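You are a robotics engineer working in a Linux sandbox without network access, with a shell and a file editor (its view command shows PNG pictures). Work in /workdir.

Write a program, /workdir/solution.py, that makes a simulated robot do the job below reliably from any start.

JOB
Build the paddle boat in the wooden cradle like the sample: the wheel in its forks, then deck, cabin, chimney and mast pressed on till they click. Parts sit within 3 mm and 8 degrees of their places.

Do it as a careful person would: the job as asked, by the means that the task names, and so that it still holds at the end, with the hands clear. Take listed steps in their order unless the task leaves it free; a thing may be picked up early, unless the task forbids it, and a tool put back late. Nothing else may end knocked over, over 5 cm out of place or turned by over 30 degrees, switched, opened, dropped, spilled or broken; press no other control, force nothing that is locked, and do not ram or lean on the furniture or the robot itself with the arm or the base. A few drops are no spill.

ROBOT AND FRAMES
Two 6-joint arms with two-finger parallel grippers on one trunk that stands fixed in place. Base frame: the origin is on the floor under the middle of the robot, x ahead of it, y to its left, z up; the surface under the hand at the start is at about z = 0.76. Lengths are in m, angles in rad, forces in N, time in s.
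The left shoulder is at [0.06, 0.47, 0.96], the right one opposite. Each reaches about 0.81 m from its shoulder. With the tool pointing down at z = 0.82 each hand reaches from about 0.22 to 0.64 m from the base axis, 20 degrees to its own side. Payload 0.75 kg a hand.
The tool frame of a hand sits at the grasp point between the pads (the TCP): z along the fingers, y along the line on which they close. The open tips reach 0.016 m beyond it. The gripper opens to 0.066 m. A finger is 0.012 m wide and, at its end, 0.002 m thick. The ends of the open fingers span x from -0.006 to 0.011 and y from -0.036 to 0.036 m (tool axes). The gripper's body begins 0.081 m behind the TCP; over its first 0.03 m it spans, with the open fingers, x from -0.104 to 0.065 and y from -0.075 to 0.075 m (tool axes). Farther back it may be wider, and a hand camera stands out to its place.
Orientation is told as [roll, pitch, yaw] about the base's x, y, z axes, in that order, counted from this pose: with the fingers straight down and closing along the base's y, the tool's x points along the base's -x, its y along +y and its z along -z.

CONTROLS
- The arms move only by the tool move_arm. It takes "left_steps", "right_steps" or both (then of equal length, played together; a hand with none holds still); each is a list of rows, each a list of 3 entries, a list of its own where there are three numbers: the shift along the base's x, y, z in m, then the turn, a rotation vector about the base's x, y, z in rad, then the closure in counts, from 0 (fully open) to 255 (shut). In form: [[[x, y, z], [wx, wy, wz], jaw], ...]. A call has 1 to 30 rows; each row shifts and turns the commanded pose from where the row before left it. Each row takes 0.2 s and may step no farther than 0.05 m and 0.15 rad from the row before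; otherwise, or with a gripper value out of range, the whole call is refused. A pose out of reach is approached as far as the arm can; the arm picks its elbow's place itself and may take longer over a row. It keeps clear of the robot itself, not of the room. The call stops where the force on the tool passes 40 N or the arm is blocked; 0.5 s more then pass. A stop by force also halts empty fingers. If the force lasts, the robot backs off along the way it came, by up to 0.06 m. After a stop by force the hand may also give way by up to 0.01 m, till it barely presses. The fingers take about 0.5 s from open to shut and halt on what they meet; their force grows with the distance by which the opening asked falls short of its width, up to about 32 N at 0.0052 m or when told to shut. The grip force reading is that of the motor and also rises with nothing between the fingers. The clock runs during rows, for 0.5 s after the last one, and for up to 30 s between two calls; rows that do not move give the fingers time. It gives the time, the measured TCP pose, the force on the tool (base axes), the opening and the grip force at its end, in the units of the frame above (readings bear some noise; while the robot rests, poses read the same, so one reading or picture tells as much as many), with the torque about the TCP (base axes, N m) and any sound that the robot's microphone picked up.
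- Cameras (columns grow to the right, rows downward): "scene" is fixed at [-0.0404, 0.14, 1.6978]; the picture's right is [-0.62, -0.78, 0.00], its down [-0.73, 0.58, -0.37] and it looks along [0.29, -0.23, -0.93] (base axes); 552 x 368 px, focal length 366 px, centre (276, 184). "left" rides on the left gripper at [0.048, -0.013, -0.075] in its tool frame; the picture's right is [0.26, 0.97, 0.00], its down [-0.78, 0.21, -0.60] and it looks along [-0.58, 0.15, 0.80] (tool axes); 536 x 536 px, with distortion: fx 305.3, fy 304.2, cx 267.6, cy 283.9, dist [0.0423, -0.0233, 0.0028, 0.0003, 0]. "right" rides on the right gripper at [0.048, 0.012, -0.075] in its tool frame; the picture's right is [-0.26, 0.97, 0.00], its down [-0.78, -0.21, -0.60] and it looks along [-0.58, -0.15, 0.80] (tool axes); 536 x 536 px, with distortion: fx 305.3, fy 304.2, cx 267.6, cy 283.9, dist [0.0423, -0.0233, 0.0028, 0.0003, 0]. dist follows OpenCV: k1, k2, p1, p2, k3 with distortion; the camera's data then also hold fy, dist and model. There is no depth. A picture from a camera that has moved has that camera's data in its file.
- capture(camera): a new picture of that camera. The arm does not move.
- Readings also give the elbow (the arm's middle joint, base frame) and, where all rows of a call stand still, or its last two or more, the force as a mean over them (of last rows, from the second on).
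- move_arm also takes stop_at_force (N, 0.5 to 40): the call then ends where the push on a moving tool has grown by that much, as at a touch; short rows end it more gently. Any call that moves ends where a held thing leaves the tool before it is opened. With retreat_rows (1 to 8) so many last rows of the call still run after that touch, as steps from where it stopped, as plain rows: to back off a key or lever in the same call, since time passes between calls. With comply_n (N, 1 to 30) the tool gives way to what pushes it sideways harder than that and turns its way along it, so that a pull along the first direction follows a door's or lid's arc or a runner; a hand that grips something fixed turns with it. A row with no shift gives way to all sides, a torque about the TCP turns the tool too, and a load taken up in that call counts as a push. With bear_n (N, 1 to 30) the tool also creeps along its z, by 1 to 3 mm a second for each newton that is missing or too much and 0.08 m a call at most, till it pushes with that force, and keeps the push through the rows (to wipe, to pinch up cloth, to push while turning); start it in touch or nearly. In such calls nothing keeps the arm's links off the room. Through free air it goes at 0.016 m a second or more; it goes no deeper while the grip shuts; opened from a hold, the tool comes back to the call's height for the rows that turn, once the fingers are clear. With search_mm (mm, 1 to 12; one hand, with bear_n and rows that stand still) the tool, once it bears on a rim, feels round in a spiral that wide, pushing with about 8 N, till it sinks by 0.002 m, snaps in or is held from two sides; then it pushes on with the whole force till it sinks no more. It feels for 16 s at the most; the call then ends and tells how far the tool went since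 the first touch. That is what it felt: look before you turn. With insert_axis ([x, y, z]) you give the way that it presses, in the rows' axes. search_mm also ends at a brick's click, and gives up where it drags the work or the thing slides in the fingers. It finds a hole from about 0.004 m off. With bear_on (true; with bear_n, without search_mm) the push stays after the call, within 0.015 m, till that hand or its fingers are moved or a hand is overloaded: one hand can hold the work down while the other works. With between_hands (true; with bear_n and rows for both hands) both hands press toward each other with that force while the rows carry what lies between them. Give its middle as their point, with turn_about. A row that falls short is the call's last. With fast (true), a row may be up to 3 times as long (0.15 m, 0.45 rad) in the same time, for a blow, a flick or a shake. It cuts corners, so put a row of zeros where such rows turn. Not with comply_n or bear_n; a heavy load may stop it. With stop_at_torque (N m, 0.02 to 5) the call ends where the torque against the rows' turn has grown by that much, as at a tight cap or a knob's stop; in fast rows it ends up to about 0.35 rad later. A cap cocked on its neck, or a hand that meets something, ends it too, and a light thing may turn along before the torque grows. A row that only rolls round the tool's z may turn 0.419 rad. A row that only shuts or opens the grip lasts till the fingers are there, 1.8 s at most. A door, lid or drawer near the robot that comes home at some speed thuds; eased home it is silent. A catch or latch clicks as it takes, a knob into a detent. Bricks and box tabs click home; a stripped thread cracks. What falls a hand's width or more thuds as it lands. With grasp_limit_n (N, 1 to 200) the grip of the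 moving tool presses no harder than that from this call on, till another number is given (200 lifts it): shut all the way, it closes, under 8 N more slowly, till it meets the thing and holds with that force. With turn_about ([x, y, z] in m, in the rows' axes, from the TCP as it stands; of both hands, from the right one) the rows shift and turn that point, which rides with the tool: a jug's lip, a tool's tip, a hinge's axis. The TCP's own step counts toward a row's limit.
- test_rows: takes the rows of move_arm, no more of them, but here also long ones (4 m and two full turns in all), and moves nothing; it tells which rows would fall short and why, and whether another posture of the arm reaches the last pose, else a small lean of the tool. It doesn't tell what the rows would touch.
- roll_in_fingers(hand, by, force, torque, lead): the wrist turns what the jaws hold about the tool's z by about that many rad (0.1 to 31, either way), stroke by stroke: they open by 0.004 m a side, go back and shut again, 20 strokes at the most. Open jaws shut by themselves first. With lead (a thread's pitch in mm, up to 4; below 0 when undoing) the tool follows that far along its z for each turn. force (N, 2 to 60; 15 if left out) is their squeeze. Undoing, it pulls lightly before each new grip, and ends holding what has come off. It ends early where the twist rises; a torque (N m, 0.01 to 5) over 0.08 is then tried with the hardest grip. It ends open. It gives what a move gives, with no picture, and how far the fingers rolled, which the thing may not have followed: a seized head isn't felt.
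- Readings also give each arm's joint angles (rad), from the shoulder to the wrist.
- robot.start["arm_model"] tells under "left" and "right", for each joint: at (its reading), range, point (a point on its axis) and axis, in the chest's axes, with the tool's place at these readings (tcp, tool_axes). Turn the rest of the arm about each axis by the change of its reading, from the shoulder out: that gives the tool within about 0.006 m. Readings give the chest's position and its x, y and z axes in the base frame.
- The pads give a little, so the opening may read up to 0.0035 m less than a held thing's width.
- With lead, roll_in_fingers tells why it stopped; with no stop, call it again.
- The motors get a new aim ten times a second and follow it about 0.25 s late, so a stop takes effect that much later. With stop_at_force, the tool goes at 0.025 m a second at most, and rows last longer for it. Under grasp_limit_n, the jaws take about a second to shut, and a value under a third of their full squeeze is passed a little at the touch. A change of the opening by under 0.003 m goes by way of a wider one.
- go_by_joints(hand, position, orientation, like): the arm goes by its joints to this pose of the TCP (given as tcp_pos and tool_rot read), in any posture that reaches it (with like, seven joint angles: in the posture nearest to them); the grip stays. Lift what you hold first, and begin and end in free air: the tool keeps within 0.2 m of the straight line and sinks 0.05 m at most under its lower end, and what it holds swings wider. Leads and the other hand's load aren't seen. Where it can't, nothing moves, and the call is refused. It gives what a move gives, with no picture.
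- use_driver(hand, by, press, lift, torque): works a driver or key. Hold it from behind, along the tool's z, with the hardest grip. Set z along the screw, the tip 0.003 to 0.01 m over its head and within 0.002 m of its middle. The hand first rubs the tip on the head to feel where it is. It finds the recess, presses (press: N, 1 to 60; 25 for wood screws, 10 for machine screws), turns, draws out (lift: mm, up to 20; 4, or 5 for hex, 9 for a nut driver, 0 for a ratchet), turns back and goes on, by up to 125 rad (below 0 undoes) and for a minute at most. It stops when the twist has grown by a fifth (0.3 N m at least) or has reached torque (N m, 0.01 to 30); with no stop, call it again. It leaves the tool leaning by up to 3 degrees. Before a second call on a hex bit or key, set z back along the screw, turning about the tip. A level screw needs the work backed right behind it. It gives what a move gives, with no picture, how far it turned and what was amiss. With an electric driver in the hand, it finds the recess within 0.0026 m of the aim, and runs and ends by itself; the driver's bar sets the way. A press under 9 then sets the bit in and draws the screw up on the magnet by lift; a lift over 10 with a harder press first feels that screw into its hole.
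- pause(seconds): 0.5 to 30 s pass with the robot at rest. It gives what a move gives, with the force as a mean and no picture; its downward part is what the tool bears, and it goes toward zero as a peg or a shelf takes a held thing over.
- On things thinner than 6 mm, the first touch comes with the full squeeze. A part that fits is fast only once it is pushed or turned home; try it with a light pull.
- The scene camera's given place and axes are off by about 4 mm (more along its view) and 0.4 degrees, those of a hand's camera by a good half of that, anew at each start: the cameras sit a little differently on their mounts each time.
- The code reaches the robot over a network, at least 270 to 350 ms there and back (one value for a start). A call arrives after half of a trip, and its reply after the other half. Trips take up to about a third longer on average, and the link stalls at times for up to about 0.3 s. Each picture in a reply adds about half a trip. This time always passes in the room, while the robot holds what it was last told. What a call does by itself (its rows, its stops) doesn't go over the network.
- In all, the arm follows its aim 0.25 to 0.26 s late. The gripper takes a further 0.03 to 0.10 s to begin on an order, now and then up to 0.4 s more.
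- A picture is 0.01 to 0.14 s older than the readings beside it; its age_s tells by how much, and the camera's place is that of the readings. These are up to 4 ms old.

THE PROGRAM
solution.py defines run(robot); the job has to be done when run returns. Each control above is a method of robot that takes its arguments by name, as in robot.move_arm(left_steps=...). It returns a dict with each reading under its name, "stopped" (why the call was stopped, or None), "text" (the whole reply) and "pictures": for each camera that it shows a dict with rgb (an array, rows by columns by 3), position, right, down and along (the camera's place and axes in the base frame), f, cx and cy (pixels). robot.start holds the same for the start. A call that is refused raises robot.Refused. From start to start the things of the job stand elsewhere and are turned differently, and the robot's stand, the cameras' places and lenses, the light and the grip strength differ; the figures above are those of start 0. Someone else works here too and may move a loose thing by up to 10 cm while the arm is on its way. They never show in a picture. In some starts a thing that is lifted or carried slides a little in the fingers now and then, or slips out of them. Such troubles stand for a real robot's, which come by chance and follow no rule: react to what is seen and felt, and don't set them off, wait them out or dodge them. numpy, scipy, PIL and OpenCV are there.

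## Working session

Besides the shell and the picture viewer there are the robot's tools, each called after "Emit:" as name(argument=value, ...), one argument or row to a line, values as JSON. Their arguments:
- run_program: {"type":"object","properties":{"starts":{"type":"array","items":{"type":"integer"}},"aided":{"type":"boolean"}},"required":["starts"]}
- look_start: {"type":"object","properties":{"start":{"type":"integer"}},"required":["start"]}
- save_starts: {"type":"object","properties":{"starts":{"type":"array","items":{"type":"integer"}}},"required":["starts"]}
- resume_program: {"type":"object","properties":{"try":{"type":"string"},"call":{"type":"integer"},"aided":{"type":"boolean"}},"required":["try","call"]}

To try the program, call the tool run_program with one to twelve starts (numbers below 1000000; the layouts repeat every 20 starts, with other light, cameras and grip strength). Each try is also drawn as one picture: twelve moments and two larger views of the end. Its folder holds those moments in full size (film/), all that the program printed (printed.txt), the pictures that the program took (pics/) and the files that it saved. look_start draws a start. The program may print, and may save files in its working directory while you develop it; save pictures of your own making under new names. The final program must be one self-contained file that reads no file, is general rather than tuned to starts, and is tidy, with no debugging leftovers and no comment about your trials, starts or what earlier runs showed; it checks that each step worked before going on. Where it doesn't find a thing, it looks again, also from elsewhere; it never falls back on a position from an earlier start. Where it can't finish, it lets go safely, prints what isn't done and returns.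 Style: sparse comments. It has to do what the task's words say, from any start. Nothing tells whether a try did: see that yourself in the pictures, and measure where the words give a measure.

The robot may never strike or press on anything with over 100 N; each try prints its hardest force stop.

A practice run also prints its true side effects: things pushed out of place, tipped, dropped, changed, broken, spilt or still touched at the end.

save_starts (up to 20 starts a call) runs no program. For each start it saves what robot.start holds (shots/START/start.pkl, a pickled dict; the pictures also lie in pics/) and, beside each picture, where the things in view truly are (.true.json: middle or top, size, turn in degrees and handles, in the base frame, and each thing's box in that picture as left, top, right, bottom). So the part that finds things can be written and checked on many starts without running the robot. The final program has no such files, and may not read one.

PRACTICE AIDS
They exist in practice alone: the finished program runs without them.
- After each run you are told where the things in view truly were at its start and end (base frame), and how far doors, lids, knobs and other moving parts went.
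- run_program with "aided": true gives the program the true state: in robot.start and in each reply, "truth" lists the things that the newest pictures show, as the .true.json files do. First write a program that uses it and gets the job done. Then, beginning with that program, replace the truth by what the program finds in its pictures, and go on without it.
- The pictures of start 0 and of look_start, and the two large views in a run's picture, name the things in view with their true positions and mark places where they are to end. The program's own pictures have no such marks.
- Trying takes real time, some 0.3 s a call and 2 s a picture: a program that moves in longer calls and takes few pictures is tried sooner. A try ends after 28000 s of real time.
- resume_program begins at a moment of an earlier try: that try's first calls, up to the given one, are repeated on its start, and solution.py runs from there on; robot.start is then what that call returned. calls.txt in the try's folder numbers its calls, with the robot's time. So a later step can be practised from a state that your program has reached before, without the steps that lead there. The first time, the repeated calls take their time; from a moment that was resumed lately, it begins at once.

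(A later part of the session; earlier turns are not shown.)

```bash
cd /workdir; cp -r src keep/src034; ls runs | tail -15; wc -l src/*.py; cat runs/034_start103/printed.txt | head -40; head -60 runs/034_start103/dbg.txt | cut -c1-220
```

```text
033_start18
033_start19
033_start2
033_start7
033_start8
034_start100
034_start103
034_start104
034_start109
034_start11
034_start112
034_start113
034_start116
034_start15
034_start19
   319 src/a_geom.py
   232 src/b_parts.py
   322 src/c_view.py
   300 src/d_arm.py
   536 src/e_world.py
   225 src/f_plan.py
   608 src/g_job.py
  2542 total
neither hand can get at the mast
neither hand can get at the mast
neither hand can get at the mast
neither hand can get at the mast
neither hand can get at the mast
neither hand can get at the mast
neither hand can get at the mast
Not fitted: mast
calls 343 pictures 116 real 1195 cpu 204
[38/17] chimney left left False 0.2
[49/19]   at grip 0 [-0.7  1.1 -0.6  0.8  0.8  0.2]
[67/23]   fingertips on mast [1.5 1.7 2.9] 4.4
[74/25] hull left left True 0.9
[81/27]   at grip 0 [ 1.5 -0.1 -0.3  0.2 -0.  -0. ]
[88/30]   look 7.03
[91/31]   look 0.99
[92/31]   down [-0.1 -0.5  0.3] [0.9, 0.5, 5.3] 4
[97/33]   hull sits [ 0.3 -0.2  0.  -0.5  0.1 -0. ] 0.92 snaps 0 pops 0
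[101/35] wheel left left True 0.1
[108/37]   at grip 0 [-0.5 -1.2  0.5  0.1  0.1  0.4]
[113/39]   look 6.07
[121/40]   look 1.51
[124/41]   look 1.31
[125/41]   down [-1.1  0.4 -0.2] [-5.1, 7.1, 3.0] 4
[130/43]   wheel sits [-1.6  0.7  1.7 -0.3  0.5  0. ] 0.84 snaps 0 pops 0
[135/45] deck right right True 1.6
[143/47]   at grip 0 [ 0.3  0.4 -0.2 -0.4  0.1 -0.1]
[150/50]   look 3.84
[153/51]   look 1.18
[154/51]   down [-0.6 -0.7  1.9] [-8.8, -13.0, 6.1] 4
[155/51]   down [-0.5 -0.7  1.8] [4.0, 4.9, 3.6] 8
[156/51]   down [-0.7 -0.8  1.8] [4.6, 5.6, 6.8] 12
[157/52]   seen [-0.8 -0.9  1.9  0.3  0.  -0.1]
[162/54]   deck sits [ 1.  -0.2  1.9 -0.5 -0.  -0.1] 0.94 snaps 0 pops 0
[168/55]   heard snap
[168/55]   fingertips on deck [ 0.  -0.3  2.1] 3.7
[174/57]   seeking cabin
[180/60] cabin right right True 0.8
[190/62]   at grip 1 [ 0.2 -1.4 -1.1  0.1  0.3 -0.3]
[195/64]   look 4.53
[199/65]   look 0.74
[200/65]   down [0.8 0.7 4.9] [-5.2, -7.3, 8.3] 4
[201/65]   heard snap
[201/65]   down [-0.7  0.1  1. ] [1.4, 2.2, -2.5] 8
[202/65]   heard pop
[206/67]   seat [ 1.4 -0.7  0.2 -0.1  0.1  0.7] 0.86 783
[206/67]   cabin sits [  0.    0.3   0.    0.1  -1.2 179.5] 0.9 snaps 2 pops 1
[214/68]   fingertips on cabin [-0.1  0.6  2. ] 3.9
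[215/68]   thumb 4 [-0.6  0.5  1.8] 2.0
[216/68]   thumb 8 [-0.6  0.4  1.7] 8.2
[217/68]   thumb 12 [-1.   0.3  2. ] 11.9
[218/68]   thumb 17 [-1.4  0.1  2. ] 10.3
[219/68]   thumb 23 [-1.5  0.1  2.1] 15.8
[226/69]   heard snap
[226/69]   fingertips on deck [1.2 1.  1.8] 4.9
[231/71] chimney left left True 0.4
[238/73]   at grip 0 [ 0.5 -1.2 -1.4  0.1 -0.1 -0.3]
[246/76]   watched [ 0.6 -0.2 -0.1  0.4 -0.2  0.1] 0.87
[246/76]   look 7.65
[249/78]   watched [-0.1  0.   0.5  0.1  0.6 -0. ] 0.8
[249/78]   look 1.29
[250/78]   heard snap
[250/78]   down [ 0.8 -0.3  0.4] [-5.7, 7.6, 4.3] 4
[257/80]   seat [ 0.9  0.1  0.4 -0.1  0.1 -0. ] 0.87 812
[257/80]   chimney sits [  0.    0.    0.2   0.2   0.1 120.1] 0.92 snaps 4 pops 1
[262/82] !! neither hand can get at the mast
[267/84]   seat [ 0.9  0.3  0.5 -0.1  0.2  0.1] 0.75 801
[267/84]   review deck 0.79 323
[267/84]   review cabin 0.87 267
```

```bash
cd /workdir; cat src/g_job.py
```

```text
# ---------------------------------------------------------------- the job

# How far above its place a part begins to go in and is safely in, and how finely it is aimed (mm, tilt and turn).
ENTRY = {"hull": 8.0, "wheel": 22.0, "deck": 6.0, "cabin": 4.6, "chimney": 5.5, "mast": 5.5}
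INSIDE = {"hull": 4.0, "wheel": 4.0, "deck": 5.6, "cabin": 3.1, "chimney": 4.0, "mast": 4.0}
FINENESS = {"hull": (1.0, 1.5, 0.8), "wheel": (0.6, 2.0, 1.5), "deck": (0.6, 1.2, 0.6), "cabin": (0.5, 1.8, 1.5),
            "chimney": (0.4, 2.0, 6.0), "mast": (0.35, 1.8, 2.5)}
# Where shut fingertips press a part home, in its own frame.
TOPS = {"deck": [(-10, 0, 0), (33, 0, 0), (38, 0, 0), (42, 16, 0), (42, -16, 0), (64, 0, 0), (-24, 19, 0), (-24, -19, 0)],
        "cabin": [(0, 0, 29.5)], "chimney": [(0, 0, 38.3)], "mast": [(0, 0, 60.4)]}
FORCES = (4, 8, 12, 17, 23)
OVERVIEW = [(350, 300), (350, 80), (350, -280), (350, -80)]
MOST_STEPS, MOST_TROUBLES = 80, 6


def fineness(mm, tilt, turn):
    return firmness((mm, mm, 0.1), (tilt, tilt, turn))


class Job:
    def __init__(self, robot):
        self.link = Link(robot)
        self.arms = [Arm(self.link, side) for side in ("left", "right")]
        self.world = World(self.link, self.arms)
        self.surveyed, self.pressed, self.skew = False, None, 0.0

    # -------- finding things

    def sweep(self, points):
        """Pictures from above these points of the table."""
        world, views = self.world, []
        for arm in self.arms:
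            for point in points:
                if world.nearest_arm(np.r_[point, TABLE]) is arm:
                    views += world.views_of(arm, np.r_[point, TABLE], 310, 1)
        return views

    def survey(self):
        world, pictures = self.world, self.link.robot.start["pictures"]
        first = [arm.view(pictures[arm.side]) for arm in self.arms]
        for arm, view in zip(self.arms, first):
            arm.fit_mount([view])
        scene = world.scene()
        for thing in world.things[:3]:
            world.locate_roughly(thing, [scene])
        views = self.sweep(OVERVIEW)
        for arm, view in zip(self.arms, first):
            arm.fit_mount([view] + [v for v in views if v.arm is arm])
        for thing in world.things[:3]:
            if thing.pose is None:
                world.locate_roughly(thing, [v.arm.place_view(v) for v in views])
        if world.cradle.pose is None:
            raise Trouble("the cradle is nowhere to be seen")
        for arm in self.arms[::-1]:
            close = world.views_of(arm, world.cradle.middle(), 200, 5, spread=True)
            if not world.calibrate(arm, close):
                raise Trouble("the cradle cannot be measured")
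            views += close[:2]
        views = [world.place_scene(scene)] + [v.arm.place_view(v) for v in views]
        for thing in (world.sample, world.rack):
            world.locate_roughly(thing, views[:1])
        for thing in world.parts:
            world.locate_roughly(thing, views)
        world.note_table(views[:5])
        self.surveyed = True

    def take_stock(self):
        """Looks for all the loose parts again, since they may have been moved."""
        world = self.world
        views = self.sweep(OVERVIEW) + [world.scene()]
        for part in world.parts:
            if not part.in_place:
                world.locate_roughly(part, views)

    def inspect(self, part):
        """Looks closely at where the part is thought to be. Tells whether it is there."""
        world, middle = self.world, part.middle()
        views = world.views_of(world.nearest_arm(middle), middle, 135 + 0.8 * part.shape.radius, 2, [part])
        if not views or not world.identify(part, views):
            return False
        for other in world.placed([part]):
            if other.stay is None and not other.in_place and other is not world.sample:
                if distance(other.shape, other.pose, part.shape, part.pose) < 30:
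                    world.identify(other, [v.arm.place_view(v) for v in views], 30)
        return True

    def find(self, part):
        world = self.world
        if part.pose is not None and self.inspect(part):
            return
        grid = list(itertools.product((280, 480), range(-330, 450, 150)))
        for look in (lambda: [world.scene()], lambda: self.sweep(grid)):
            dbg("  seeking", part.name)
            part.pose, part.stay = None, None
            for T in world.likely_poses(part, look())[:3]:
                part.pose = T
                if self.inspect(part):
                    return
        part.pose = None
        raise Trouble(f"the {part.name} is nowhere to be seen")

    def confirm(self, arm, part):
        """The pose of a part that the hand is coming to."""
        before = part.pose
        T = self.world.refit(part, arm.view())
        if T is None or not self.world.alike(part, T, before, 5, 10):
            part.stay = None
            raise Trouble(f"the {part.name} is not where it was")
        return T

    def check_grip(self, arm, views=None):
        views = views or [arm.view()]
        if not self.world.measure_grip(arm, views):
            raise Trouble(f"the {arm.held.name} is not in the fingers as it was")
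        return views[0]

    # -------- taking and leaving

    def close_on(self, way, part, T, held):
        """Grips a part that is at T; held is the hand's planned pose in the part's frame."""
        arm, width = way.arm, way.grip.width
        arm.set_jaw(0)
        if abs(arm.width - width) > 3.5 + 0.05 * width:
            part.shun(way.grip.pose)
            raise Trouble(f"the fingers missed the {part.name}")
        grip = inv(arm.hand()) @ T
        arm.held = part
        arm.grip = arm.taken = shift(y=-(grip @ held)[1, 3]) @ grip

    def grasp(self, part, way):
        world, arm, firm = self.world, way.arm, fineness(0.9, 2.0, 2.0)
        world.park(world.other(arm))
        world.travel(arm, way.hand @ shift(z=-BACK), way.opening)
        held = inv(part.pose) @ way.hand
        H = self.confirm(arm, part) @ held
        arm.line(H @ shift(z=-28))
        T = self.confirm(arm, part)
        H = T @ held
        arm.line(shift(z=9) @ H)
        arm.poise(H, ORIGIN, firm, 9)
        poised, slack = arm.q, 0.9 if part in (world.deck, world.mast) else 1.6
        for attempt in range(6):
            arm.creep(arm.trim(H, ORIGIN, firm, [1])[0], [1], poised)
            if abs(gap(arm.hand(), H)[2]) < slack + 0.15 * attempt or arm.borne > 8:
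                break
        dbg("  at grip", attempt, mmdeg(gap(arm.hand(), H)))
        self.close_on(way, part, T, held)
        part.pose, part.stay = None, None

    def pick(self, part, way):
        self.grasp(part, way)
        part.clicked = False
        way.arm.line(shift(z=35) @ way.arm.hand())
        self.check_grip(way.arm)

    def let_go(self, arm, opening):
        part, T = arm.held, arm.hand() @ arm.grip
        part.pose, arm.held = T, None
        width = arm.width
        arm.set_jaw(opening, relax=True)
        if arm.width < opening - 2.5:
            dbg("  fingers blocked at", arm.width)
            arm.set_jaw((arm.width + width) / 2 + 0.3)
        arm.back_off(BACK)

    def goal(self, arm, T, way):
        """The hand's pose that puts the part at T as it now sits in the fingers."""
        H = T @ way.twin @ inv(arm.grip)
        if arm.held.round or (arm.held is self.world.mast and not way.final):
            axis = T[:3, 2]
            spin = rot(axis * (rotvec(way.hand[:3, :3] @ H[:3, :3].T) @ axis))
            H = pose(spin, T[:3, 3] - spin @ T[:3, 3]) @ H
        return H

    def lay_down(self, arm, way, measure=True):
        firm = fineness(3, 1.0, 4)
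        self.world.travel(arm, shift(z=25) @ self.goal(arm, way.pose, way))
        if measure:
            self.check_grip(arm)
        H = self.goal(arm, way.pose, way)
        arm.line(shift(z=9) @ H)
        arm.poise(H, ORIGIN, firm, 9)
        arm.lower([arm.trim(shift(z=z) @ H, ORIGIN, firm, [1])[0] for z in (5, 2, 0, -1.5)])
        self.let_go(arm, way.opening)

    def hand_over(self, giver, way, planned):
        world, part, taker = self.world, giver.held, way.arm
        planner = Planner(world, part)
        meeting = planner.meeting(Way(giver, planner.grip_as_held(giver), np.eye(4), np.eye(4), 0), way)
        T, twin = meeting[1:] if meeting else planned
        held = twin @ way.grip.pose
        world.travel(giver, T @ inv(giver.grip))
        own_view = self.check_grip(giver)
        T = giver.hand() @ giver.grip
        world.travel(taker, T @ held @ shift(z=-BACK), way.grip.opening)
        for back in (24, 0):
            others = [(hand_shape(round(giver.width)), giver.hand())]
            view = taker.view()
            firm = firmness(2.5, (1.5, 4, 1.5)) + depth_kept(view, giver.hand())
            fit = world.seek_held([view], part, giver.hand(), T, firm, others)
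            dbg("  other hand sees", mmdeg(gap(fit.pose, T)), fit.share, fit.count)
            if fit.share < 0.5 or fit.count < 14:
                raise Trouble(f"the {part.name} is not seen in the other hand")
            T = fit.pose
            hand = giver.hand(own_view.q)
            depth = world.fit_held([own_view], part, hand, T, firmness(2.5, 1) + depth_kept(own_view, hand), ())
            if depth.share > 0.6:
                ray = unit(part.middle(T) - view.pose[:3, 3])
                T = shift(*(ray * (ray @ (part.middle(depth.pose) - part.middle(T))))) @ T
            dbg("  depth", depth.share, np.round((T - fit.pose)[:3, 3], 1))
            taker.line(T @ held @ shift(z=-back), 8)
        dbg("  taker at", mmdeg(gap(taker.hand(), T @ held)))
        self.close_on(way, part, T, held)
        giver.held = None
        giver.set_jaw(giver.width + 14)
        giver.back_off(BACK)
        world.park(giver)
        self.check_grip(taker)

    def come_down(self, arm, part, H, firm):
        """Sets shut fingertips on a part, at H."""
        self.world.park(self.world.other(arm))
        self.world.travel(arm, shift(z=30) @ H, 0)
        if part.in_place:
            before = part.pose
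            self.world.base(arm.view())
            H = part.pose @ inv(before) @ H
        arm.poise(H, ORIGIN, firm, 10)
        arm.lower([arm.trim(shift(z=z) @ H, ORIGIN, firm, [1])[0] for z in (6, 3, 1, -1)])
        dbg("  fingertips on", part.name, np.round(gap(arm.hand(), H)[:3], 1), arm.borne)

    def drag(self, part):
        """Draws a part that cannot be gripped where it lies a little way into the open."""
        arm, H, step = Planner(self.world, part).drag()
        self.come_down(arm, part, H, fineness(0.8, 3, 6))
        part.pose, part.stay = shift(*step) @ part.pose, None
        arm.wipe(step, 3)
        arm.line(shift(z=35) @ arm.hand(), 8)

    # -------- fitting

    def look_past(self, arm, H):
        """Measures the boat from beside the place, where a long part in the hand does not hide it."""
        world, sides = self.world, []
        for side in (62, -62):
            poses = (shift(*(z * UP + side * world.cradle.pose[:3, 1])) @ H for z in (40, 55, 70, 90))
            sides += itertools.islice((B for B in poses if arm.solve(B) is not None
                                       and world.gaps(arm, B, arm.width)[0] > 13), 1)
        for B in sorted(sides, key=lambda B: arm.strain(arm.solve(B)) + B[2, 3] / 30):
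            world.travel(arm, B)
            if world.base(self.check_grip(arm)) is not None:
                return
        if sides:
            raise Trouble("the place for the part is not as it was")

    def post_watcher(self, arm):
        """Brings the other hand to where it sees the held part's place from the side, if it can get there."""
        world, other = self.world, self.world.other(arm)
        H = world.viewpoint(other, apply(world.home(arm.held), 12 * UP), 205, [arm.hand()], leans=(-60, -45, 45, 60))
        if H is None:
            dbg("  no watcher")
            return None
        world.travel(other, H, 66)
        return other

    def sight(self, arm, watcher, must_see=False):
        """Measures the held part in the fingers, and gives its place as the hand finds it."""
        world, part = self.world, arm.held
        side = watcher and watcher.view()
        seen = side and world.base(side)
        views = [arm.view()]
        base = world.base(views[0])
        if must_see and base is None and seen is None:
            raise Trouble("the boat is not where it was")
        home = world.home(part) if base is None else base @ part.home
        if seen is not None:
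            side.pose = home @ inv(seen @ part.home) @ side.pose
            side.blind |= grown(side.paint(hand_shape(round(arm.width)).solids, arm.hand()), 2)
            views.append(side)
        self.check_grip(arm, views)
        return home

    def line_up(self, arm, way, lead, watched):
        """Brings the held part to rest over its place, off by the lead. Gives the hand's pose at home,
        the point that goes in and the hand that looks on."""
        world, part = self.world, arm.held
        entry, firm, long = ENTRY[part.name], fineness(*FINENESS[part.name]), part.name in ("hull", "deck")
        if long:
            self.look_past(arm, self.goal(arm, world.home(part), way))
        world.travel(arm, shift(z=entry + 16) @ self.goal(arm, world.home(part), way))
        watcher = self.post_watcher(arm) if watched else None
        for look in range(5):
            H = self.goal(arm, self.sight(arm, watcher, not (look or long)), way)
            point = apply(arm.grip, (0, 0, -entry * (part in (world.chimney, world.mast))))
            over = shift(*(lead + entry * UP)) @ H
            miss = arm.trim(over, point, firm, [1])[1]
            dbg("  look", miss)
            if look and miss < 1.3 + 0.1 * look:
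                break
            arm.poise(over, point, firm, 8)
        return H, point, watcher

    def insert(self, arm, H, point, lead):
        """Lowers the held part into its place and presses it till it clicks.
        Tells whether it is home, and how far aside it came down."""
        world, part, link = self.world, arm.held, self.link
        entry, firm = ENTRY[part.name], fineness(*FINENESS[part.name])
        pegged = part in (world.cabin, world.chimney, world.mast)
        sounds, aimed = link.snaps + link.pops, shift(*lead) @ H
        path = [arm.trim(shift(z=entry + z) @ aimed, point, firm, [1])[0] for z in (4, 1, -1.5)]
        heights = np.linspace(entry - 3, -1, 2 + int(entry / 4))
        arm.lower(path + [arm.trim(shift(z=z) @ aimed, point, firm, [1, 3, 4, 5])[0] for z in heights])
        touch, aside = arm.q, (apply(arm.hand(), point) - apply(H, point)) * (1, 1, 0)
        for force in FORCES:
            high = (apply(arm.hand(), point) - apply(H, point))[2]
            dbg("  down", np.round(apply(arm.hand(), point) - apply(H, point), 1), link.reading[arm.side + "_force"], force)
            if link.snaps + link.pops > sounds or (part.name not in TOPS and high < 2):
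                return True, aside
            if force > 17 or high > 12 or (force > 8 and (high > INSIDE[part.name] or not pegged)):
                break
            if high > INSIDE[part.name]:
                touch = arm.steered(shift(z=high) @ H, point)
            arm.push(touch, point, force)
        return False, aside

    def is_in(self, arm, watcher):
        """Looks whether the held part is so far in its place that it can be let go."""
        world, part = self.world, arm.held
        if part.name != "hull":
            world.settle_boat()
        home = self.sight(arm, watcher)
        T = arm.hand() @ arm.grip
        dbg("  seen", mmdeg(gap(T, home)))
        high = (T - home)[2, 3]
        return high < INSIDE[part.name] and world.alike(part, shift(z=-high) @ T, home, 3, 8)

    def way_home(self, arm):
        """The way to fit the held part. The mast may go in with its flag askew and be turned afterwards."""
        world, part = self.world, arm.held
        planner = Planner(world, part)
        for degrees in (0, 20, -20, 45, -45) if part is world.mast else (0,):
            way = planner.way_as_held(arm, [world.home(part) @ pose(rot_z(degrees * DEG))], True)
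            if way:
                way.twin = pose(rot_z(degrees * DEG)) @ way.twin
                return way
        raise Trouble(f"the {part.name} cannot be fitted as it sits in the fingers")

    def fit_on(self, arm):
        world, part, lead = self.world, arm.held, ORIGIN
        for attempt in range(7 if part is world.mast else 4):
            way = self.way_home(arm)
            H, point, watcher = self.line_up(arm, way, lead, attempt > 0 or part in (world.chimney, world.mast))
            snaps = self.link.snaps
            try:
                home, aside = self.insert(arm, H, point, lead)
            finally:
                part.clicked = part.name in TOPS and self.link.snaps > snaps
            home = home or self.is_in(arm, watcher)
            world.park(world.other(arm))
            if home:
                self.let_go(arm, way.opening)
                return self.check_fit(arm, part)
            lead = np.clip(lead - 0.5 * aside, -2, 2)
            arm.line(shift(z=20) @ arm.hand(), 6)
        raise Trouble(f"the {part.name} does not go in")

    def look_over(self, count):
        """Trued views of the boat."""
        world, middle = self.world, self.world.boat.middle()
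        return [world.trued(v) for v in world.views_of(world.nearest_arm(middle), middle, 190, count, world.parts)]

    def check_seat(self, views):
        """Makes sure that the boat sits in the cradle, with more views if it seems not to."""
        world = self.world
        if not (world.seated(views) or world.seated(self.look_over(3))):
            world.boat.in_place, world.boat.stay = False, None
            raise Trouble("the boat does not sit in the cradle")

    def check_fit(self, arm, part):
        """Looks whether the part that was just let go sits in its place."""
        world, left_at = self.world, part.pose
        views = [arm.view()] + world.views_of(arm, part.middle(), 150 + part.shape.radius / 2, 1, world.parts,
                                              before=[arm.hand()])
        views = [world.trued(view) for view in views]
        if part.clicked:
            part.in_place = True
            world.grow_boat(world.boat.pose)
            self.check_seat(views)
        starts = ((world.home(part), firmness(1.2, (1.2, 1.2, 4))), (left_at, firmness(2, 4)))
        spins = (0, 12, -12, 25, -25, 40, -40) if part is world.mast else (0,)
        fit = max((Fit(views, part.shape, T @ pose(rot_z(a * DEG)), firm, (8, 5, 3, 2), world.in_front(part))
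                   for T, firm in starts for a in spins), key=lambda f: f.merit)
        dbg(" ", part.name, "sits", mmdeg(gap(inv(world.home(part)) @ fit.pose, np.eye(4))), fit.share, "snaps", self.link.snaps, "pops", self.link.pops)
        part.pose, part.stay = fit.pose, None
        if not self.take_as_fitted(part, fit.share > 0.5):
            raise Trouble(f"the {part.name} does not sit in its place")

    def take_as_fitted(self, part, seen=True):
        """Makes a part one with the boat if it is seen in its place; it may still want a press."""
        world, home = self.world, self.world.home(part)
        lowered = shift(z=-np.clip((part.pose - home)[2, 3], 0, 2.5 * (part.name in TOPS))) @ part.pose
        if part is world.mast:
            self.skew = heading(inv(home) @ part.pose)
            lowered = lowered @ pose(rot_z(-self.skew * part.clicked))
        fitted = part.in_place = seen and world.alike(part, lowered, home, *((5, 12) if part.clicked else (2.8, 6)))
        if fitted or part.name != "hull":
            world.grow_boat(part.pose if part.name == "hull" else world.boat.pose)
        return fitted

    def turn_mast(self):
        """Turns the mast in its hole till its flag points aft."""
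        world, mast = self.world, self.world.mast
        planner, T = Planner(world, mast), mast.pose @ pose(rot_z(self.skew))
        plan = planner.best(planner.ways(T, mast.grips), planner.fittings, handover=False)
        if plan is None:
            raise Trouble("neither hand can turn the mast")
        mast.in_place = False
        world.grow_boat(world.boat.pose)
        world.begin_stay(mast, T)
        arm = plan.pick.arm
        self.grasp(mast, plan.pick)
        turn = -heading(inv(world.home(mast)) @ arm.hand() @ arm.grip)
        arm.line(arm.hand() @ arm.grip @ pose(rot_z(turn)) @ inv(arm.grip))
        self.let_go(arm, plan.end.opening)
        self.check_fit(arm, mast)

    def thumb(self, part):
        """Presses on a part that is in its place with shut fingertips, till it clicks."""
        world, ways = self.world, []
        for top, turn, lean in itertools.product(TOPS[part.name], range(0, 360, 30), (0, 12, -12, 25, -25)):
            H = part.pose @ pose(attitude(turn * DEG, lean * DEG), top)
            room = min(world.room(hand_shape(0), shift(z=z) @ H, [part, world.hull]) for z in (0, 20))
            for arm in self.arms if room > 3 else ():
                effort = Planner.effort(arm, H)
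                if effort is not None:
                    ways.append((effort + (lean / 15) ** 2 + 9 * max(0, 1 - room / 8) + abs(top[0] - 8) / 20, arm, H))
        if not ways:
            return print(f"neither hand can press on the {part.name}")
        _, arm, H = min(ways, key=lambda way: way[0])
        snaps = self.link.snaps
        self.come_down(arm, part, H, fineness(0.6 if part is world.mast else 1.2, 2.5, 5))
        touch = arm.q
        for force in FORCES[:4 if part is world.mast else None]:
            if self.link.snaps == snaps:
                arm.push(touch, ORIGIN, force)
                dbg("  thumb", force, np.round(gap(arm.hand(), H)[:3], 1), arm.borne)
        part.clicked |= self.link.snaps > snaps
        arm.line(shift(z=35) @ arm.hand(), 8)
        world.settle_boat()

    def latch(self, thoroughly=False):
        """Presses on the fitted parts till as many clicks hold as there are parts that click."""
        link, parts = self.link, [p for p in self.world.parts[::-1] if p.in_place and p.name in TOPS]
        for _ in range(3):
            if not thoroughly and self.pressed == (len(parts), link.pops):
                return
            pops = link.pops
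            for part in sorted(parts, key=lambda p: p.clicked):
                if thoroughly or link.snaps - link.pops < len(parts):
                    self.thumb(part)
            self.pressed, thoroughly = (len(parts), pops), False

    def review(self):
        """Looks the boat over; a part that is gone from it is loose again."""
        world, views = self.world, self.look_over(2)
        if not views:
            return
        self.check_seat(views)
        for part in [p for p in world.parts[1:] if p.in_place and not (p is world.wheel and world.deck.in_place)]:
            fit = Fit(views, part.shape, part.pose, firmness(1, 1.5), (4, 3, 2), world.in_front(part))
            dbg("  review", part.name, fit.share, fit.expected)
            if fit.expected > 30 and fit.share < 0.35:
                part.in_place = part.clicked = False
                world.grow_boat(world.boat.pose)
                raise Trouble(f"the {part.name} has left its place")

    # -------- the whole

    def carry_out(self, part, aside=False):
        plan = Planner(self.world, part).plan(aside)
        if plan is None:
            return self.drag(part)
        dbg(part.name, plan.pick.arm.side, plan.end and plan.end.arm.side, plan.end and plan.end.final, round(plan.cost, 1))
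        self.pick(part, plan.pick)
        if plan.meeting:
            self.hand_over(plan.pick.arm, plan.end, plan.meeting)
        end = plan.end or Planner(self.world, part).way_down(plan.pick.arm)
        if end.final:
            self.fit_on(end.arm)
        else:
            self.lay_down(end.arm, end)

    def reseat(self):
        """Puts the boat, which is out of its place, back into the cradle."""
        world = self.world
        try:
            self.find(world.boat)
        except Trouble:
            if world.boat.pose is None:
                world.shed()
            raise
        if not self.take_as_fitted(world.boat):
            self.carry_out(world.boat)
        if not world.adrift:
            self.review()

    def step(self):
        """Does the next thing that is to be done. Tells whether there was one."""
        world = self.world
        if not self.surveyed:
            self.survey()
        if not world.adrift:
            self.latch()
        loose = [world.boat] * world.adrift + [part for part in world.parts if not part.in_place]
        for part in loose[1:]:
            if part.pose is not None and distance(part.shape, part.pose, BERTH, world.cradle.pose) < 15:
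                if part.stay is None:
                    self.find(part)
                if world.on_cradle(part):
                    if world.adrift or not world.deck.in_place or not self.take_as_fitted(part):
                        self.carry_out(part, aside=True)
                    return True
        if world.adrift:
            self.reseat()
        elif loose:
            self.find(loose[0])
            if not self.take_as_fitted(loose[0]):
                self.carry_out(loose[0])
        elif abs(self.skew) > 5.5 * DEG:
            self.turn_mast()
        else:
            # Sounds that come together are heard as one, so after a pop the count of clicks is not sure.
            self.latch(thoroughly=self.link.pops > 0)
            self.review()
            return False
        return True

    def put_away(self, arm):
        """Lays the held part on the table, or failing that on whatever is below it."""
        world = self.world
        try:
            world.park(world.other(arm))
            self.lay_down(arm, Planner(world, arm.held).way_down(arm), measure=False)
        except Trouble as why:
            print(why)
            if arm.held:
                H = arm.hand()
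                while min(world.gaps(arm, H, arm.width)) > 3 and arm.solve(shift(z=-2) @ H) is not None:
                    H = shift(z=-2) @ H
                arm.line(H)
                self.let_go(arm, min(arm.width + 12, 66))

    def free_hands(self):
        """Puts down what is still held, and lifts the hands clear."""
        for arm in self.arms:
            part = arm.held
            if part and arm.width < 2:
                T = arm.hand() @ arm.grip
                part.pose, arm.held = shift(z=TABLE + 15 - part.middle(T)[2]) @ T, None
            elif part and part.clicked:
                self.let_go(arm, min(arm.width + 18, 66))
            if not arm.held and arm.jaw == 255:
                arm.set_jaw(min(arm.width + 14, 66))
            if min(self.world.gaps(arm, arm.hand(), arm.width)) < 22:
                arm.back_off(40)
        for arm in self.arms:
            if arm.held:
                self.put_away(arm)

    def recover(self, troubles):
        self.free_hands()
        if self.world.boat and not self.world.adrift:
            self.review()
        if self.surveyed and troubles % 3 == 0:
            self.take_stock()

    def build(self):
        world, troubles, tidy, done = self.world, 0, True, False
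        for _ in range(MOST_STEPS):
            try:
                if not tidy:
                    self.recover(troubles)
                tidy = True
                done = not self.step()
            except Trouble as why:
                print(why)
                troubles, tidy = troubles + 1, False
            if done or troubles > MOST_TROUBLES:
                break
        try:
            self.free_hands()
            for arm in self.arms:
                world.park(arm)
        except Trouble as why:
            print(why)
        missing = [part.name for part in world.parts if not part.in_place]
        if missing:
            print("Not fitted: " + ", ".join(missing))
        elif not done:
            print("All parts are on, but the boat does not sit in the cradle as the sample shows.")
        else:
            print(f"The boat is built; {self.link.snaps - self.link.pops} of {len(TOPS)} clicks were heard to hold.")


def run(robot):
    Job(robot).build()
```

```bash
cd /workdir; cat src/f_plan.py
```

```text
# ---------------------------------------------------------------- which hand holds a part how

BACK, GRAZE = 55.0, 1.7
SPARE = np.array([0.06, 0.06, 0.22, 0.1, 0.07, 0.12])
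MOST_TILT = 43 * DEG
HANDOVER_COST, RELAY_COST = 4.0, 4.5


class Way:
    """An arm's grip on a part that is at T, to take it from there or to leave it there."""

    def __init__(self, arm, grip, T, twin, cost, final=False):
        self.arm, self.grip, self.pose, self.twin = arm, grip, T, twin
        self.cost, self.final = cost, final
        self.hand = T @ twin @ grip.pose
        self.opening = None


class Plan:
    """A pick and an end; between them a meeting of the hands, if the end is the other arm's."""

    def __init__(self, cost, pick, end, meeting=None):
        self.cost, self.pick, self.end, self.meeting = cost, pick, end, meeting


class Planner:
    def __init__(self, world, part):
        self.world, self.part = world, part
        self.meetings = {}
        self.fittings = self.ways(world.home(part), [g for g in part.grips if g.fits], True)

    @staticmethod
    def effort(arm, H, spare=SPARE):
        """The strain of having the hand at H and backing away from there; None if it is out of reach."""
        angles = [arm.solve(T) for T in (H, H @ shift(z=-BACK), shift(z=40) @ H)]
        if any(q is None or not arm.allows(q, spare) for q in angles):
            return None
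        return (arm.strain(angles[0]) + arm.strain(angles[1])) / 2

    def ways(self, T, grips, final=False, holder=None):
        out = []
        for twin, grip in itertools.product(self.part.twins, grips):
            H = T @ twin @ grip.pose
            tilt = np.arccos(np.clip(-H[2, 2], -1, 1))
            if tilt > MOST_TILT or abs(H[2, 1]) > 0.3:
                continue
            for arm in [holder] if holder else self.world.arms:
                effort = self.effort(arm, H, 0.03 if holder else SPARE)
                if effort is not None:
                    cost = grip.cost + effort + (tilt / DEG / (22 if final else 30)) ** 2 + (H[2, 1] / 0.12) ** 2
                    out.append(Way(arm, grip, T, twin, cost, final))
        return sorted(out, key=lambda way: way.cost)

    def has_room(self, way):
        """Chooses the opening for a way and adds the cost of a tight spot."""
        if way.opening is None:
            way.opening, best = 0, 99.0
            grip = way.grip
            narrow = min(round(grip.width + 11), 66)
            openings = [(round(grip.opening), 0), (narrow, 0.7), (narrow - 4, 2 + 2 * way.final)]
            but = [self.part] + [t for t in self.world.parts if way.final and self.world.on_cradle(t)]
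            low = shift(z=GRAZE) @ way.hand
            for opening, cost in openings:
                hand = hand_shape(opening)
                if cost >= best or apply(low, hand.corners)[:, 2].min() < TABLE or self.world.room(hand, low, but) <= 0:
                    continue
                room = min(self.world.room(hand, shift(z=4) @ low @ shift(z=-d), but) for d in (0, 12, 30, BACK))
                cost += 6 * max(0, 1 - room / 7.5) ** 2 if way.final else 3 * max(0, 1 - room / 5.5) ** 2
                if room > 0.8 and cost < best:
                    way.opening, best = opening, cost
            way.cost += best
        return way.opening > 0

    def meeting(self, giver, taker):
        """Where and how two hands can both hold the part: the cost, its pose and the twin for the taker."""
        key = (giver.arm, giver.grip, taker.grip)
        if key not in self.meetings:
            twins = self.part.twins[::max(len(self.part.twins) // 8, 1)]
            found = (self.meeting_place(giver, taker, twin) for twin in twins)
            self.meetings[key] = min((m for m in found if m), key=lambda m: m[0], default=None)
        return self.meetings[key]

    def meeting_place(self, giver, taker, twin):
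        A, B = giver.grip.pose, twin @ taker.grip.pose
        first, second = hand_shape(round(giver.grip.width + 14)), hand_shape(round(taker.grip.opening))
        apart = min(distance(first, A, second, B @ shift(z=-d)) for d in (0, 15, 35))
        if angle_between(A[:3, 2], B[:3, 2]) < 75 * DEG or apart < 5:
            return None
        across = unit(A[:3, 2] - B[:3, 2]) * -giver.arm.sign
        up = -unit(A[:3, 2] + B[:3, 2] + 0.01 * A[:3, 0])
        up = unit(up - across * (up @ across))
        level, middle, found = np.array([cross(across, up), across, up]), (A[:3, 3] + B[:3, 3]) / 2, []
        for yaw, roll, pitch in itertools.product((0, -30, 30), (0, -20, 20), range(-150, 181, 30)):
            R = rot_z(yaw * DEG) @ rot_x(roll * DEG) @ rot_y(pitch * DEG) @ level
            if max(R[2] @ A[:3, 2], R[2] @ B[:3, 2]) > 0.1:
                continue
            for x, height in itertools.product((0, 70), (95, 130, 170)):
                T = pose(R, (self.world.cradle.pose[0, 3] + x, 0, TABLE + height) - R @ middle)
                efforts = [self.effort(giver.arm, T @ A), self.effort(taker.arm, T @ B)]
                if None not in efforts:
                    found.append((sum(efforts) + height / 100 + 2 * max(0, 1 - apart / 12), T))
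        for cost, T in sorted(found, key=lambda t: t[0]):
            shapes = [(first, T @ A), (second, T @ B), (second, T @ B @ shift(z=-BACK)), (self.part.shape, T)]
            if all(self.world.room(s, S, [self.part]) > 25 and apply(S, s.corners)[:, 2].min() > TABLE + 55
                   for s, S in shapes):
                return cost, T, twin
        return None

    def best(self, picks, ends, limit=40.0, handover=True):
        """The cheapest plan from one of the picks to one of the ends."""
        best = None
        for pick in picks:
            for end in ends:
                if end.arm is pick.arm and end.grip is pick.grip and pick.cost + end.cost < limit:
                    if self.has_room(pick) and self.has_room(end) and pick.cost + end.cost < limit:
                        best = Plan(pick.cost + end.cost, pick, end)
                        limit = best.cost
        if handover and picks and ends and picks[0].cost + ends[0].cost + HANDOVER_COST < limit:
            givers, takers = self.shortlist(picks), self.shortlist(ends)
            pairs = [(a.cost + b.cost + HANDOVER_COST, a, b) for a in givers for b in takers if a.arm is not b.arm]
            for cost, pick, end in sorted(pairs, key=lambda t: t[0])[:60]:
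                meeting = self.meeting(pick, end) if cost + 2 < limit else None
                if meeting and cost + meeting[0] < limit:
                    best = Plan(cost + meeting[0], pick, end, meeting[1:])
                    limit = best.cost
        return best

    def shortlist(self, ways):
        """For each arm, the best few ways with different grips that have room."""
        out = {}
        for way in ways:
            key = (way.arm, way.grip)
            if key not in out and sum(arm is way.arm for arm, _ in out) < 8 and self.has_room(way):
                out[key] = way
        return list(out.values())

    def spots(self, avoid):
        """Poses in which the part can be laid on the bare table, the handiest first."""
        world, part, out = self.world, self.part, []
        rests = part.rests[:2 if part is world.mast else 1]
        for x, y, spare in world.bare_spots(part):
            turns = (0,) if part.round and part is not world.wheel else range(0, 360, 30)
            for R, degrees in itertools.product(rests, turns):
                T = part.resting(rot_z(degrees * DEG) @ R, x, y, TABLE)
                if avoid is None or not world.alike(part, T, avoid, 30, 25):
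                    reach = max(norm(np.array([x, y]) - arm.shoulder[:2]) for arm in world.arms)
                    out.append((reach / 60 + 3 * max(0, 1 - spare / 40), T))
        out = [t for t in sorted(out, key=lambda t: t[0]) if world.is_bare(part, t[1])]
        return [T for _, T in out[:60]]

    def relay(self, picks, limit, avoid):
        """The cheapest plan that lays the part down where it can then be taken and fitted."""
        best, found = None, []
        grips = list({way.grip for way in self.shortlist(picks)})
        for T in self.spots(avoid):
            onward = self.best(self.ways(T, self.part.grips), self.fittings, limit - RELAY_COST)
            if onward:
                found.append((onward.cost + RELAY_COST, T))
                plan = self.best(picks, self.ways(T, grips), limit - found[-1][0], handover=False)
                if plan:
                    best, limit = plan, plan.cost + found[-1][0]
        for cost, T in sorted(found, key=lambda t: t[0])[:0 if best else 4]:
            plan = self.best(picks, self.ways(T, self.part.grips), limit - cost)
            if plan:
                best, limit = plan, plan.cost + cost
        return best

    @staticmethod
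    def grip_as_held(arm):
        S = inv(arm.grip)
        return Grip(S[:3, 3], S[:3, 1], S[:3, 2], arm.width, min(arm.width + 22, 66), False)

    def way_as_held(self, arm, poses, final=False):
        """The best way to leave the held part at one of these poses as it sits in the fingers, or None."""
        grip = self.grip_as_held(arm)
        ways = sorted((way for T in poses for way in self.ways(T, [grip], final, arm)), key=lambda way: way.cost)
        return min(itertools.islice(filter(self.has_room, ways), 12), key=lambda way: way.cost, default=None)

    def way_down(self, arm):
        """How to leave the held part on the table: as it lies best, or else as it hangs."""
        world, part = self.world, self.part
        way = self.way_as_held(arm, self.spots(None))
        hanging = DOWNWARD @ arm.grip[:3, :3]
        level = TABLE + max(2.5 - apply(arm.grip, part.shape.corners)[:, 2].max(), 0)
        for x, y, _ in sorted(world.bare_spots(part), key=lambda s: norm(s[:2] - arm.hand()[:2, 3]) - 4 * min(s[2], 40)):
            poses = [part.resting(rot_z(a * DEG) @ hanging, x, y, level) for a in range(0, 360, 30)]
            way = way or self.way_as_held(arm, [T for T in poses if world.is_bare(part, T)])
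            if way:
                return way
        raise Trouble(f"there is no room to put the {part.name} down")

    def plan(self, aside=False):
        """How to fit the part, or to bring it nearer to that; with aside, how to lay it out of the way.

        Where no end is found, the plan is a pick alone; where no hand can grip the part, there is none.
        """
        picks = self.ways(self.part.pose, self.part.grips)
        plan = None if aside else self.best(picks, self.fittings)
        if plan is None or plan.cost > RELAY_COST + 2 + 6 * (plan.meeting is not None):
            plan = self.relay(picks, plan.cost if plan else 40.0, self.part.pose) or plan
        pick = None if plan else min(self.shortlist(picks), key=lambda way: way.cost, default=None)
        return Plan(pick.cost, pick, None) if pick and pick.grip.cost < 4 else plan

    def drag(self):
        """The arm, the pose of its shut fingertips on the part and the step by which to draw it into the open."""
        world, part, found = self.world, self.part, []
        spine = apply(part.pose, (0, 0, part.shape.middle[2]))
        back = inv(part.pose)
        down = part.shape.first_hit(apply(back, spine + 100 * UP), apply(back, [spine]))[0][0]
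        top = spine + 100 * (1 - min(down, 1)) * UP
        spots = [np.array([x, y, top[2]]) for x, y, spare in world.bare_spots(part) if spare > 8]
        for spot in sorted(spots, key=lambda p: norm(p - top))[:25]:
            step = unit(spot - top) * np.clip(norm(spot - top), 25, 50)
            room = min(world.room(part.shape, shift(*(s * step + 4 * UP)) @ part.pose, [part]) for s in (0.3, 0.6, 1))
            cost = 4 * max(0, 1 - room / 6) + min(norm(spot - arm.shoulder) for arm in world.arms) / 150
            found.append((cost + norm(spot - top) / 40, step))
        hands = [pose(attitude(turn * DEG, lean * DEG), top) for lean in (0, 20, -20) for turn in range(0, 360, 30)]
        for _, step in sorted(found, key=lambda t: t[0])[:6]:
            for H, arm in itertools.product(hands, world.arms):
                poses = [shift(*v) @ H for v in (ORIGIN, step / 2, step, 30 * UP)]
                if all(self.effort(arm, T) is not None and world.room(hand_shape(0), T, [part]) > 2 for T in poses):
                    return arm, H, step
        raise Trouble(f"neither hand can get at the {part.name}")
```

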